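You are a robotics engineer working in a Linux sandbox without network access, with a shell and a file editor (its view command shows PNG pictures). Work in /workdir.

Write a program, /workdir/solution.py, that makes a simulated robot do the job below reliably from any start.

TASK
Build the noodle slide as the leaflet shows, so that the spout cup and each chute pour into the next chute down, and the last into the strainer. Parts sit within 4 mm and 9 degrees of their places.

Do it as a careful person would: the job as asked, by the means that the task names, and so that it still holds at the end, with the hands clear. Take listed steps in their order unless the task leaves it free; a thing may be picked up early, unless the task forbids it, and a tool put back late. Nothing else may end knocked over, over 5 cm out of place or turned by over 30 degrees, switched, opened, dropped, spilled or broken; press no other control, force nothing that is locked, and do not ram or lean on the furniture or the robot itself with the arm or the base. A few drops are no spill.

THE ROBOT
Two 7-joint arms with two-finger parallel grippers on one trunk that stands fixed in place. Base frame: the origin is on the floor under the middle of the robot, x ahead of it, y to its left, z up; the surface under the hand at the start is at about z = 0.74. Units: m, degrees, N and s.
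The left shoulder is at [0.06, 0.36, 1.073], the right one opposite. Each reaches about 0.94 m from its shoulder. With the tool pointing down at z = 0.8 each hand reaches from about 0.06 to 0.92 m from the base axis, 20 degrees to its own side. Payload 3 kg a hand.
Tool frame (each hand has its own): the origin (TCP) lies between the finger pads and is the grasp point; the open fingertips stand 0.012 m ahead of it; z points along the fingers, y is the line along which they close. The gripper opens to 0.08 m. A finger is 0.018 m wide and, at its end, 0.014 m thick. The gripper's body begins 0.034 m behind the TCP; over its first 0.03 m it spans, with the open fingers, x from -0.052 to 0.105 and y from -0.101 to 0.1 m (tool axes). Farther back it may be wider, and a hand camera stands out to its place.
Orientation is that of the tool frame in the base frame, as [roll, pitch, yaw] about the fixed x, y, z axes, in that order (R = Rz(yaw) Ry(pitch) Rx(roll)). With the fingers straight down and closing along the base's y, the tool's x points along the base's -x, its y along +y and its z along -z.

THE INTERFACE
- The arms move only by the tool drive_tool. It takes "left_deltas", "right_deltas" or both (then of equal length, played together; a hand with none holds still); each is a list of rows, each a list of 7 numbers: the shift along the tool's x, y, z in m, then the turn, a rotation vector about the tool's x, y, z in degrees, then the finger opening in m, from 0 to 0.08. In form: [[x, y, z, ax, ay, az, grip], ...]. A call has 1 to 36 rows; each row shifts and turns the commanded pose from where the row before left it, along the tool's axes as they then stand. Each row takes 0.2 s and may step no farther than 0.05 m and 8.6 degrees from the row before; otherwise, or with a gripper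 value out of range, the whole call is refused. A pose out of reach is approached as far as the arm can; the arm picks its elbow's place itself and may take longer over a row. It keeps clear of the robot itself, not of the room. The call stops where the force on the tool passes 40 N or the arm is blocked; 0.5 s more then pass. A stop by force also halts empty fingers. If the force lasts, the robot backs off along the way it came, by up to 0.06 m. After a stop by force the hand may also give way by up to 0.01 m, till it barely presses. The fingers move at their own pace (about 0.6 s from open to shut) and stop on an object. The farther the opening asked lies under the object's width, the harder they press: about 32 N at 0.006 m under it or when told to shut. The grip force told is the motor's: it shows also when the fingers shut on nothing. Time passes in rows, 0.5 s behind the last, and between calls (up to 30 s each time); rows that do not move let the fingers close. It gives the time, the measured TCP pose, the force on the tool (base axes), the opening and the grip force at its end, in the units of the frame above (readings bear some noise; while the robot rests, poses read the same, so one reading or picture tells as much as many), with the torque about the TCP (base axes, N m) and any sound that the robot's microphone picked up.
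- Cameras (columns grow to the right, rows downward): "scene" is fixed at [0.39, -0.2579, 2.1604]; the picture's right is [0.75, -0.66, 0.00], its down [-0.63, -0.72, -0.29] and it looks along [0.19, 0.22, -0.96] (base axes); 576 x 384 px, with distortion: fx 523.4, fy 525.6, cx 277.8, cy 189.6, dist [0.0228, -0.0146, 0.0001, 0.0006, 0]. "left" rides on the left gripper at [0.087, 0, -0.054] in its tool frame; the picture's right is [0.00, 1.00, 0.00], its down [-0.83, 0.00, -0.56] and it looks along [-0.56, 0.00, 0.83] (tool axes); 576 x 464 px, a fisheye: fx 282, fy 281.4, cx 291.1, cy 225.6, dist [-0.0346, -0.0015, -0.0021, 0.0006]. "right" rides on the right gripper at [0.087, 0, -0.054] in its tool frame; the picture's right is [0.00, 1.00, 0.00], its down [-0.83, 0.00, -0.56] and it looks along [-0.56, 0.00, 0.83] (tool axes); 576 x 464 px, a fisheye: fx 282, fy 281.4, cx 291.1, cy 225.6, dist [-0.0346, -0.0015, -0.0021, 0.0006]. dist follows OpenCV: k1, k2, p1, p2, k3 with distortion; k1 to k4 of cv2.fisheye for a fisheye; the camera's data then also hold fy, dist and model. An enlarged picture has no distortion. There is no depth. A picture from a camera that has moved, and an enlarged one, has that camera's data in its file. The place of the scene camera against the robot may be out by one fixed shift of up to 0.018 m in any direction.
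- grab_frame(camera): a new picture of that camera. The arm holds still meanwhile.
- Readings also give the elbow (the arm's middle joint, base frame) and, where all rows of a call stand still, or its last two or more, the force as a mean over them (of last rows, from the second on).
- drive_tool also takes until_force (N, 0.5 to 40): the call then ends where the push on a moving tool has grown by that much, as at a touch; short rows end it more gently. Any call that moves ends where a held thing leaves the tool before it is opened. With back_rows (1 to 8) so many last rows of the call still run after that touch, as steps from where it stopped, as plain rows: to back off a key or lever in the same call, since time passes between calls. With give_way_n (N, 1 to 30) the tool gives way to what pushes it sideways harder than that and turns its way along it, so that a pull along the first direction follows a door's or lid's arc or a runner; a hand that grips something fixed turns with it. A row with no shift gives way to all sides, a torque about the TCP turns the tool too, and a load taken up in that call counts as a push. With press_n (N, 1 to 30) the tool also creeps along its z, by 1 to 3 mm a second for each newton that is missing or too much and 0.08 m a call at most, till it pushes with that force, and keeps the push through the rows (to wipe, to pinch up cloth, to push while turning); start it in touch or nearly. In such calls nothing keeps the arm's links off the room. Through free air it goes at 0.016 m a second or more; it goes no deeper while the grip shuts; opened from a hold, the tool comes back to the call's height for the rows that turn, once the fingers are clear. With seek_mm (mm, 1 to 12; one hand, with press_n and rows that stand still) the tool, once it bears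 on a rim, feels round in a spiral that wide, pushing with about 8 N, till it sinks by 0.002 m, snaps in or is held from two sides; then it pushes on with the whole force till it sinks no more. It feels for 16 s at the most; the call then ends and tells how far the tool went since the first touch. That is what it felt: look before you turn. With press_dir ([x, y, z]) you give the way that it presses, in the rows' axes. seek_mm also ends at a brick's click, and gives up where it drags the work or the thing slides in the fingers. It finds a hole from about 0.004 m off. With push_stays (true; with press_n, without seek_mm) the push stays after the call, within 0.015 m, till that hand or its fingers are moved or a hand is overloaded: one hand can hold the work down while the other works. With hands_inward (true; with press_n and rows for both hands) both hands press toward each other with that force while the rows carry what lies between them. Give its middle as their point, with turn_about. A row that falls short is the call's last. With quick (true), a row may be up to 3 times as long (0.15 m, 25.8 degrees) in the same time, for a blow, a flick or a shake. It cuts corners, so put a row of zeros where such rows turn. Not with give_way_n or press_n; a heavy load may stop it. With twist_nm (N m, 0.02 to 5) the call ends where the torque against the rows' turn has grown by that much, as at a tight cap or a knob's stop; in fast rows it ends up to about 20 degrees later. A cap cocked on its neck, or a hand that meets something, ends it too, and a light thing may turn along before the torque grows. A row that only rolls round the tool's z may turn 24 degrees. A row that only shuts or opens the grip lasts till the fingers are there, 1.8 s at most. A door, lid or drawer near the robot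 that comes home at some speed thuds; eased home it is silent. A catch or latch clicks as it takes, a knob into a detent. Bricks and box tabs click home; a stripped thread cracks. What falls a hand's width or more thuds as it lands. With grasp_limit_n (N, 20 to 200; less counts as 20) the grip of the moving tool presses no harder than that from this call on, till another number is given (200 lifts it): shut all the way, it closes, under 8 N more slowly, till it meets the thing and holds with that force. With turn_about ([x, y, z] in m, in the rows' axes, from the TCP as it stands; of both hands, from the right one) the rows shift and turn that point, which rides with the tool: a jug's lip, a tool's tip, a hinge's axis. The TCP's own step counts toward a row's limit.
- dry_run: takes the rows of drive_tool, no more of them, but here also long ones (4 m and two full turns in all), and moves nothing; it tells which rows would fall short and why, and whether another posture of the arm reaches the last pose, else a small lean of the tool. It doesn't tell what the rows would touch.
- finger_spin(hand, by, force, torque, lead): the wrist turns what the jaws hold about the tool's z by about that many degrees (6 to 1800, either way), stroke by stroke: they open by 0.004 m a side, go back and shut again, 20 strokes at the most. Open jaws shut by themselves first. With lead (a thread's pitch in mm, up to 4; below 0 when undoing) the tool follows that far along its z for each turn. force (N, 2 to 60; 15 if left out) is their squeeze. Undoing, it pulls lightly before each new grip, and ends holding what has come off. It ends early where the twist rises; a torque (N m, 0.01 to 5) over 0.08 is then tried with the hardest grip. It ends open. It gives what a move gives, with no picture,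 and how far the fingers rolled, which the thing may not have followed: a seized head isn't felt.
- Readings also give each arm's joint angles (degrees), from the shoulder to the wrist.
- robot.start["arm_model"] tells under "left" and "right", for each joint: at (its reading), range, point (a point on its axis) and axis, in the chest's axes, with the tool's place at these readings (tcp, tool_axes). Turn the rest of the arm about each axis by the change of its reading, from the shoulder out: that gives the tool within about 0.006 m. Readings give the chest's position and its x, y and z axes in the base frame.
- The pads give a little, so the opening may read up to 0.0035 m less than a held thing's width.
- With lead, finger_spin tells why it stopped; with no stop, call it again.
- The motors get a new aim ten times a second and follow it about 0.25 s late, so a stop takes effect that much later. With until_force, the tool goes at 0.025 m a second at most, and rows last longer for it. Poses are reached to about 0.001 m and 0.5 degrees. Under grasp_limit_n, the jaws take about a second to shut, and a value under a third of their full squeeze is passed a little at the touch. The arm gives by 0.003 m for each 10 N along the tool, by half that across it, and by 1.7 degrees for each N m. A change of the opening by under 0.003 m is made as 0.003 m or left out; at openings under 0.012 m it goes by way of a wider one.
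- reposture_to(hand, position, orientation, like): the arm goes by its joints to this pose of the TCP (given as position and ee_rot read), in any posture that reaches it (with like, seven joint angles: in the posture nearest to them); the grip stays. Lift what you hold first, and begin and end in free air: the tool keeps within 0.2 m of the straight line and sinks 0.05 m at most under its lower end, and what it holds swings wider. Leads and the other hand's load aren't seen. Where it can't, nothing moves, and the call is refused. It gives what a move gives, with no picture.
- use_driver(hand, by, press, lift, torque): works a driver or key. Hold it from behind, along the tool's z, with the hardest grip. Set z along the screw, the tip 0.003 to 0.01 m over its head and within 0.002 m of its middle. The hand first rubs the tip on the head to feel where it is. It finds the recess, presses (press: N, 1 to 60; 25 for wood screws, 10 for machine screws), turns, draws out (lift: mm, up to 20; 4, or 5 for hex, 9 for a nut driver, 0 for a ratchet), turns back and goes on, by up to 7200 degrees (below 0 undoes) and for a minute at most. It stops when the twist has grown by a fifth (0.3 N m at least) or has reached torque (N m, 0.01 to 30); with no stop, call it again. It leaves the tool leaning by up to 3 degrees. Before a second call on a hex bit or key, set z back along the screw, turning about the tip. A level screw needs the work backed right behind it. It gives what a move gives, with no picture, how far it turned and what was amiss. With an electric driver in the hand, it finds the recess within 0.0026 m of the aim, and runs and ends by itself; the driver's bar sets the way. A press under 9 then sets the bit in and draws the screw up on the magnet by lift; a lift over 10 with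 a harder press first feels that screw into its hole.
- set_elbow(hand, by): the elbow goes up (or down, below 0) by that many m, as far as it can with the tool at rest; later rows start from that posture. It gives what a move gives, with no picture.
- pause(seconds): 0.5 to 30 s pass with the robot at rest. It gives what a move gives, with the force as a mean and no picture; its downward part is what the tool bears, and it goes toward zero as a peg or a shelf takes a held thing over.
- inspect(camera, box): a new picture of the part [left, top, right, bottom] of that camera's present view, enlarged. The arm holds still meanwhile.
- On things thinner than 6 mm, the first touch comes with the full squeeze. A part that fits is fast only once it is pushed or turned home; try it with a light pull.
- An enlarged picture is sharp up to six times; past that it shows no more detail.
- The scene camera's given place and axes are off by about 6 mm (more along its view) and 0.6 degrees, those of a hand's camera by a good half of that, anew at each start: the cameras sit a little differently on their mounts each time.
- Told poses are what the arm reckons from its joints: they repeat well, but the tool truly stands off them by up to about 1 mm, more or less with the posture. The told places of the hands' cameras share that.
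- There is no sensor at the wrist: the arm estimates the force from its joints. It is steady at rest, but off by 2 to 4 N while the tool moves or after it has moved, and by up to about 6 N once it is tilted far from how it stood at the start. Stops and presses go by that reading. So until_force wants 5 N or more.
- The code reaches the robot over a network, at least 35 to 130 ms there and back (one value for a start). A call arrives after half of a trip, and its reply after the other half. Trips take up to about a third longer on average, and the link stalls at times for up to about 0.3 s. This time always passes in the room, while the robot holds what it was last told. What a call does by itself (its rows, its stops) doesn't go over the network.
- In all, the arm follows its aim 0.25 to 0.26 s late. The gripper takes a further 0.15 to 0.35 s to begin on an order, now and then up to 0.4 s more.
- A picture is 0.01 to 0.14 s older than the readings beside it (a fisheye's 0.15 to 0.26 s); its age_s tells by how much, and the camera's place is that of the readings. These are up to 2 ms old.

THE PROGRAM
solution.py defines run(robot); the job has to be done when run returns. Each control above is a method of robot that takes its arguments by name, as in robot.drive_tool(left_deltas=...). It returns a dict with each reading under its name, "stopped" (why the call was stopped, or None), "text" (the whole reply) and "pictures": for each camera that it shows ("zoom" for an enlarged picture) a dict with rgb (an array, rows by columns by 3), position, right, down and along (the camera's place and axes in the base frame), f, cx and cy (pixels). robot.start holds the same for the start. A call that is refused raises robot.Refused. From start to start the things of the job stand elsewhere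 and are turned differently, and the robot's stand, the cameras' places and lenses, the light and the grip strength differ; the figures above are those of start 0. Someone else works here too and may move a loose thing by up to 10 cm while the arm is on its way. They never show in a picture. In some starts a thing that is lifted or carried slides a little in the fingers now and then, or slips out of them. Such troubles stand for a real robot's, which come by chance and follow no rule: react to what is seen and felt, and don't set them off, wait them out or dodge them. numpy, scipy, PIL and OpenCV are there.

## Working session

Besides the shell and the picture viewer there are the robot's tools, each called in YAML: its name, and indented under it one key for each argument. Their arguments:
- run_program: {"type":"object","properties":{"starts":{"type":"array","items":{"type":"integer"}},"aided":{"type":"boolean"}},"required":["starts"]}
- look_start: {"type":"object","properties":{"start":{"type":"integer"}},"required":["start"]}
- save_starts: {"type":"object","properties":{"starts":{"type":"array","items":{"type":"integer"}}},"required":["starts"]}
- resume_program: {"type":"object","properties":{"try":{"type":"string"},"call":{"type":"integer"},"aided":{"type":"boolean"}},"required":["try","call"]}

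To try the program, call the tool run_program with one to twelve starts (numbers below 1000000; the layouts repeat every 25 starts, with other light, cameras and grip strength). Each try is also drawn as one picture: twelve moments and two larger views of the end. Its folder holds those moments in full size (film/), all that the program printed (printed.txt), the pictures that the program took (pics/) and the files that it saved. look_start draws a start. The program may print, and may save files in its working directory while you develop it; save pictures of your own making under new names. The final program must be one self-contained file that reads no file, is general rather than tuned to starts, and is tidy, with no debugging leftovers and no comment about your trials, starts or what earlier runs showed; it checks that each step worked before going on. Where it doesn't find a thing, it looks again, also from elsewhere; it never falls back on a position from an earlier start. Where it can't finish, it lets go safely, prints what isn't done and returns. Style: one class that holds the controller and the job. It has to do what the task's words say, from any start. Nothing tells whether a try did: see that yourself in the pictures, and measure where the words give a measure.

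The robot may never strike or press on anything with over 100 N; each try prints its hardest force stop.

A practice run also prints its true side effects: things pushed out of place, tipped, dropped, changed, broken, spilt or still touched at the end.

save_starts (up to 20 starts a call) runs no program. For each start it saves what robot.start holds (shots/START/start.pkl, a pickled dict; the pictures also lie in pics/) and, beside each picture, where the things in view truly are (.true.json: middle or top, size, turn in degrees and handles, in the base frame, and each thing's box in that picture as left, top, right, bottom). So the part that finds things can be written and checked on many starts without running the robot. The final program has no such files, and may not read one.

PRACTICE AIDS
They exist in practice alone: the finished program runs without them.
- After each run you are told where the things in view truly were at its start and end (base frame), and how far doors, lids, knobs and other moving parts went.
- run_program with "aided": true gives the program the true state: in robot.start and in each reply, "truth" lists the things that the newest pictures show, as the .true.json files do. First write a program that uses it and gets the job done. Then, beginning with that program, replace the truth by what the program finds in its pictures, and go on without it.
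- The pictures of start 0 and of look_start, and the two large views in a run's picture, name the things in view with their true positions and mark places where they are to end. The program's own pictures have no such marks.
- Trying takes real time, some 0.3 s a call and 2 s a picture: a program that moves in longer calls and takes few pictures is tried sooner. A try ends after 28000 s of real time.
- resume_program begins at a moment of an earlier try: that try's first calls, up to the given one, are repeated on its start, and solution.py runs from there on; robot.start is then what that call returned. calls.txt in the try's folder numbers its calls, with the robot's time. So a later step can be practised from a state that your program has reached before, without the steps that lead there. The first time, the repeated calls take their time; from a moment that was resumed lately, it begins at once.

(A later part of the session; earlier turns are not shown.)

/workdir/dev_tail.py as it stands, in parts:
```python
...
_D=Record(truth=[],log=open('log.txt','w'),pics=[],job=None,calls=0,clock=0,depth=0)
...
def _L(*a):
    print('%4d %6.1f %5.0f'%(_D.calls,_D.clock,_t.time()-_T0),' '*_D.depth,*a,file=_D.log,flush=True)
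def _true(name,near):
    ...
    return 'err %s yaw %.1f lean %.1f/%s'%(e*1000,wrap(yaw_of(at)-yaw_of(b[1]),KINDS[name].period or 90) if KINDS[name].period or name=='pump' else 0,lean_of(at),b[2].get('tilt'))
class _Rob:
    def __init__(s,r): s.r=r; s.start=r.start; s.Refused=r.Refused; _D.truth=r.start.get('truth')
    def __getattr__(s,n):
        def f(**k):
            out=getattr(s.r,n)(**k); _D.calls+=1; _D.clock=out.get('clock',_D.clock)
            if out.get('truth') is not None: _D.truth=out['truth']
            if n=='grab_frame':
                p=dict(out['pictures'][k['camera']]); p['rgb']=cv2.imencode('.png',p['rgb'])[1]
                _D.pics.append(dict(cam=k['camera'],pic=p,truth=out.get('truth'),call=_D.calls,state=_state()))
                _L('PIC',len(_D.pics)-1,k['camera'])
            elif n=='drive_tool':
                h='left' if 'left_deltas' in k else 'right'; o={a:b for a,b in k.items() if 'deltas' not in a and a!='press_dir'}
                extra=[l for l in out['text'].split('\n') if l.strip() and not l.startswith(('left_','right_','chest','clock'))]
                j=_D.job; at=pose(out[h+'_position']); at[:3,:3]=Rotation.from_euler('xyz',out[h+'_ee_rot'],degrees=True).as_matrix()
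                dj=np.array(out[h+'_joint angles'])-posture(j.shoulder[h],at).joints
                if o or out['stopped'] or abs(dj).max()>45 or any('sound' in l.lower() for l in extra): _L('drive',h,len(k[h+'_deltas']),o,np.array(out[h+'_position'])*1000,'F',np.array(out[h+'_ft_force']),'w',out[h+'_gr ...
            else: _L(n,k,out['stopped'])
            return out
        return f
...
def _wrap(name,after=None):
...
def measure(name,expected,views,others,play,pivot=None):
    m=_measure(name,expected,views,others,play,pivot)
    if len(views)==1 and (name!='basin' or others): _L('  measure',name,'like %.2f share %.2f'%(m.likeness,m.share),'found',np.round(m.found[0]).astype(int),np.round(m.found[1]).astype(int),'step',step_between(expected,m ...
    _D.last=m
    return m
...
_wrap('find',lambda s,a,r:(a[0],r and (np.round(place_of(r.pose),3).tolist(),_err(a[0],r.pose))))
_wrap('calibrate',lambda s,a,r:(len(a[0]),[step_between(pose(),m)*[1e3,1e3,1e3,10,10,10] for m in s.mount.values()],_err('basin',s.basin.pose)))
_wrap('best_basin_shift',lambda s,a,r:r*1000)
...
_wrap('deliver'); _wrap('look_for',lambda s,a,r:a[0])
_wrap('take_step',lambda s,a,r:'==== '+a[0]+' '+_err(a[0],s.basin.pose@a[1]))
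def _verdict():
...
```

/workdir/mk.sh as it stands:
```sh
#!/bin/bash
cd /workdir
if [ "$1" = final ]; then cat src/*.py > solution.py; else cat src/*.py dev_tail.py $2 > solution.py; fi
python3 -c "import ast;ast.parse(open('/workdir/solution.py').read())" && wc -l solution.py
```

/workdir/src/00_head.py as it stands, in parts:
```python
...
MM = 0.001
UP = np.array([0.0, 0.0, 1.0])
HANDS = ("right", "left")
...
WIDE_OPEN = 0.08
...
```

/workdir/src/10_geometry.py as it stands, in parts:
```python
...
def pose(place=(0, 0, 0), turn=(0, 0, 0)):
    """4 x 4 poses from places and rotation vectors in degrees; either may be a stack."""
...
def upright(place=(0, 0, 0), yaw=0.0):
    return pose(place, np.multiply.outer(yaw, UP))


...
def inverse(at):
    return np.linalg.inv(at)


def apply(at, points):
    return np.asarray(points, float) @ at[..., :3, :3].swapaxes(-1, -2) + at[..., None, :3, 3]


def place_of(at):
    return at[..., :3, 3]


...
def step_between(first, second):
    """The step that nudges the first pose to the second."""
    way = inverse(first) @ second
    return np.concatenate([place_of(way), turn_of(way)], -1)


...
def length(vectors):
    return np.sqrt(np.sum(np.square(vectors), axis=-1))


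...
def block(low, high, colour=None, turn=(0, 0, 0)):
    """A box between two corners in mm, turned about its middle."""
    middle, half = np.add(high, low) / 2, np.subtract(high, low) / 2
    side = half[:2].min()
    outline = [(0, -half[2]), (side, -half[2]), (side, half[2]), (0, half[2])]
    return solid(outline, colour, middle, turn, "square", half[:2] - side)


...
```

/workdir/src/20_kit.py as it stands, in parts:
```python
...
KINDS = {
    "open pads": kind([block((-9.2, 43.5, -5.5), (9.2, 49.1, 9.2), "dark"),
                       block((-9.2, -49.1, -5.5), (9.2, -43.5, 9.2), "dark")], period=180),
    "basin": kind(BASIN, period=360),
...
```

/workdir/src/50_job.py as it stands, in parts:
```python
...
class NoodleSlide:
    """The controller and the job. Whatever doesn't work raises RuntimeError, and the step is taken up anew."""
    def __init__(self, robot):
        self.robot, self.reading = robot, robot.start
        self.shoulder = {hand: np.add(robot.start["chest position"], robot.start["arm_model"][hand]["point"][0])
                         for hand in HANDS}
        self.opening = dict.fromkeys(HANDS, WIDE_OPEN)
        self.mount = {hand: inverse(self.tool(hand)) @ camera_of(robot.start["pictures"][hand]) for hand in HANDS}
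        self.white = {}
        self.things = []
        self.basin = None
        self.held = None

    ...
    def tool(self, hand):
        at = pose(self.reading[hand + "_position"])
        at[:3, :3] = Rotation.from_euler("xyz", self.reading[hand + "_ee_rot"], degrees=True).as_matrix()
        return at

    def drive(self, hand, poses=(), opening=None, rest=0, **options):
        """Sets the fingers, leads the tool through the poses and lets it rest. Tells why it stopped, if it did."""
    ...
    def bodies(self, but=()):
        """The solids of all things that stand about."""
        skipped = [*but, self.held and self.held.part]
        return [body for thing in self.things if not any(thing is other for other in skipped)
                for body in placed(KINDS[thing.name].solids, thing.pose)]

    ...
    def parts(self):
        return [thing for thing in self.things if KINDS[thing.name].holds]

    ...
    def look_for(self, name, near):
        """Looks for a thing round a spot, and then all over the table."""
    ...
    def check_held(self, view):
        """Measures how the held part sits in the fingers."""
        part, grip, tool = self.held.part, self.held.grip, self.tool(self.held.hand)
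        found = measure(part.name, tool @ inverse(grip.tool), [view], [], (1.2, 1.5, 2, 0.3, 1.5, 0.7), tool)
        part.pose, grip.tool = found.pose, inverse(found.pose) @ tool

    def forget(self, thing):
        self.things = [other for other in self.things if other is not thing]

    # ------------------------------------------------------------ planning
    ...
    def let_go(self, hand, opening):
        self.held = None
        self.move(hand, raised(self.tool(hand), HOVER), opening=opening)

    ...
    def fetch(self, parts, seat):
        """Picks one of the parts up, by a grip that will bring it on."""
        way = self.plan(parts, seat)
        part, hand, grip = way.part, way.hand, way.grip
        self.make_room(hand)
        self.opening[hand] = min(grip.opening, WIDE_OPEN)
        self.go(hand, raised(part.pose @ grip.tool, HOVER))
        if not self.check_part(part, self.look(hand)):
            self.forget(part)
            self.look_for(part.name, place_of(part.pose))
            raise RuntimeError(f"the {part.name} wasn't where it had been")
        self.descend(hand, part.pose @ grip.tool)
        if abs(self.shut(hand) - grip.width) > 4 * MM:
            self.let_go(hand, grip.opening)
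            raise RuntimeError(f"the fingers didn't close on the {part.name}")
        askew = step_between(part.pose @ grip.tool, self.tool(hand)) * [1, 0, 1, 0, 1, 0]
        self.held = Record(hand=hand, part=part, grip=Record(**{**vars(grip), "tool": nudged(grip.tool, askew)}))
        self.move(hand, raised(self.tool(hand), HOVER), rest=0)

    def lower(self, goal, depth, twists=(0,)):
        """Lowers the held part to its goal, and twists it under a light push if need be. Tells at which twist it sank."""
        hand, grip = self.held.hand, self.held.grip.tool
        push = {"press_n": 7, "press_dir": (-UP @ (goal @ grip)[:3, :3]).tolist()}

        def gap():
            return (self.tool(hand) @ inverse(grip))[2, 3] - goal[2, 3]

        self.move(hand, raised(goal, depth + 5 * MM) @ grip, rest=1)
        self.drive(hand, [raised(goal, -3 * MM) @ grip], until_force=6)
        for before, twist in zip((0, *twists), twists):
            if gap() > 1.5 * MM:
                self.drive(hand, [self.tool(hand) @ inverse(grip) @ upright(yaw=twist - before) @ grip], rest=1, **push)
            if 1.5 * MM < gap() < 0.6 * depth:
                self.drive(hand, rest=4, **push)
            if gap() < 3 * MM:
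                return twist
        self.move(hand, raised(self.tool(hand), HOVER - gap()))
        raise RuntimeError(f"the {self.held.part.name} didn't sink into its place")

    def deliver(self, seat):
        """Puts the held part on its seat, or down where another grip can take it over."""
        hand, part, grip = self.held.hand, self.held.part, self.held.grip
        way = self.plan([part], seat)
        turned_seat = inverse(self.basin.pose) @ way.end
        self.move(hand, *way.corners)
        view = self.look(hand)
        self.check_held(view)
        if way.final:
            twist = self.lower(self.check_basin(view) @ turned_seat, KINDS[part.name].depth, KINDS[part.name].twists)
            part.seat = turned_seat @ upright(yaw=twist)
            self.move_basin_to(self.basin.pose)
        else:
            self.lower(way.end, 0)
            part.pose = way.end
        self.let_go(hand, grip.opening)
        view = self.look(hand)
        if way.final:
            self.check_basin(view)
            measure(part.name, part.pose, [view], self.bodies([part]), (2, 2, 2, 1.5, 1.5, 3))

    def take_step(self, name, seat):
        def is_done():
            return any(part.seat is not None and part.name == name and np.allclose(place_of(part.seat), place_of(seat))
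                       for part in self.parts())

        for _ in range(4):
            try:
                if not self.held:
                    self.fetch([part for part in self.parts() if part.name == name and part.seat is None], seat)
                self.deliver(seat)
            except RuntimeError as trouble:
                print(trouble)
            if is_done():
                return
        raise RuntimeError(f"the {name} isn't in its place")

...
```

```bash
cd /workdir; python3 - <<'E'
def sub(f,a,b):
    s=open(f).read(); assert s.count(a)==1,(f,a,s.count(a)); open(f,'w').write(s.replace(a,b))
J='src/50_job.py'
sub('src/20_kit.py','block((-9.2, 43.5, -5.5)','block((-9.2, 40.3, -5.5)')
sub('src/20_kit.py','(9.2, -43.5, 9.2)','(9.2, -40.3, 9.2)')
sub(J,'''        self.things = []
''','''        self.things = []
        self.lost = []
''')
sub(J,'''        found = measure(part.name, tool @ inverse(grip.tool), [view], [], (1.2, 1.5, 2, 0.3, 1.5, 0.7), tool)
        part.pose, grip.tool = found.pose, inverse(found.pose) @ tool

    def forget(self, thing):
        self.things = [other for other in self.things if other is not thing]
''','''        firm, slid = (measure(part.name, tool @ inverse(grip.tool), [view], [], play, tool)
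                      for play in ((1.2, 0.7, 1.2, 0.3, 1.5, 0.7), (5, 0.7, 5, 0.5, 8, 1)))
        part.pose = (slid if slid.likeness > 1.2 * firm.likeness else firm).pose
        grip.tool = inverse(part.pose) @ tool

    def check_seated(self, part, view):
        """Makes sure that a part which has been let go sits in its place."""
        found = measure(part.name, part.pose, [view], self.bodies([part]), (2.5, 2.5, 2.5, 5, 5, 3))
        miss = step_between(part.pose, found.pose)
        if length(miss[:3]) > 3.5 * MM or length(miss[3:5]) > 4:
            part.pose, part.seat = found.pose, None
            raise RuntimeError(f"the {part.name} doesn't sit right")

    def lose(self, part):
        self.things = [other for other in self.things if other is not part]
        self.lost.append(part)

    def find_lost(self):
        """Notices when the fingers have lost their part, and looks for all parts that aren't where they were."""
        if self.held and self.reading[self.held.hand + "_gripper_width"] < self.held.grip.width / 2:
            hand, part = self.held.hand, self.held.part
            part.pose = self.tool(hand) @ inverse(self.held.grip.tool)
            self.lose(part)
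            self.let_go(hand, WIDE_OPEN)
        while self.lost:
            self.look_for(self.lost[0].name, place_of(self.lost[0].pose))
            self.lost.pop(0)
''')
sub(J,'''            self.forget(part)
            self.look_for(part.name, place_of(part.pose))
''','''            self.lose(part)
''')
sub(J,'''            if gap() > 1.5 * MM:
                self.drive(hand, [self.tool(hand) @ inverse(grip) @ upright(yaw=twist - before) @ grip], rest=1, **push)
            if 1.5 * MM < gap() < 0.6 * depth:
                self.drive(hand, rest=4, **push)
            if gap() < 3 * MM:
                return twist
''','''            if gap() > 0.6 * depth and twist != before:
                self.drive(hand, [self.tool(hand) @ inverse(grip) @ upright(yaw=twist - before) @ grip], rest=1, **push)
            if 1.5 * MM < gap() < 0.7 * depth:
                self.drive(hand, rest=4, **push)
            if gap() < max(0.4 * depth, 3 * MM):
                return twist
''')
sub(J,'''            measure(part.name, part.pose, [view], self.bodies([part]), (2, 2, 2, 1.5, 1.5, 3))
''','''            self.check_seated(part, view)
''')
sub(J,'''                if not self.held:
                    self.fetch([part for part in self.parts() if part.name == name and part.seat is None], seat)
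''','''                self.find_lost()
                if not self.held:
                    loose = [part for part in self.parts() if part.name == name and part.seat is None]
                    astray = [part for part in loose if length(place_of(part.pose) - place_of(self.basin.pose)) < 0.15]
                    self.fetch(astray or loose, seat)
''')
D='dev_tail.py'
sub(D,'''            if out.get('truth') is not None: _D.truth=out['truth']
''','''            if out.get('truth') is not None:
                _old=_D.truth; _D.truth=out['truth']
                if 'clock' in out: _watch(_old,out)
''')
sub(D,'''class _Rob:''','''def _watch(old,out):
    j=_D.job; held=None
    if j.held:
        h=j.held.hand; at=pose(out[h+'_position']); at[:3,:3]=Rotation.from_euler('xyz',out[h+'_ee_rot'],degrees=True).as_matrix()
        t=_true(j.held.part.name,at@inverse(j.held.grip.tool))
        if t and t[0]<0.08:
            held=t[2]; rel=apply(inverse(at),held['centre'])[0]*1000
            if getattr(_D,'rel',None) is None or _D.rel[0] is not j.held: _D.rel=(j.held,rel)
            elif length(rel-_D.rel[1])>2.5: _L('!!SLID',held['name'],rel-_D.rel[1],'tilt',held.get('tilt'),'z',held['foot_top_z'][0]); _D.rel=(j.held,rel)
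    for x in _D.truth:
        if x is held or 'centre' not in x: continue
        c=[y for y in old or [] if y['name']==x['name'] and 'centre' in y]
        if not c or len(c)<sum(y['name']==x['name'] for y in _D.truth): continue
        y=min(c,key=lambda y:length(np.subtract(y['centre'],x['centre']))); d=np.subtract(x['centre'],y['centre'])*1000
        if length(d)>4 or abs(x.get('tilt',0)-y.get('tilt',0))>5: _L('!!MOVED',x['name'],d,'to',x['centre'],'yaw',y['yaw'],x['yaw'],'tilt',x.get('tilt'),'foot',x['foot_top_z'][0],[(h,out[h+'_position']) for h in HANDS])
class _Rob:''')
sub(D,"'stop:',out['stopped'],","'stop:',out['stopped'] and ('force' if 'as much as was asked' in out['stopped'] else out['stopped']),")
sub(D,'''_wrap('take_step',''','''_wrap('check_seated')
_ts=NoodleSlide.take_step
def _take(self,*a):
    try: _ts(self,*a)
    except RuntimeError as e:
        print('GAVE UP',e); _D.gave=getattr(_D,'gave',0)+1
        if self.held or self.lost or _D.gave>1: raise
NoodleSlide.take_step=_take
_wrap('take_step',''')
sub(D,"if len(views)==1 and (name!='basin' or others):","if len(views)==1 and name!='open pads' and (name!='basin' or others):")
sub(D,"[step_between(pose(),m)*[1e3,1e3,1e3,10,10,10] for m in s.mount.values()]","[place_of(m)*1e3 for m in s.mount.values()]")
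E
./mk.sh
```

```text
1485 solution.py
```

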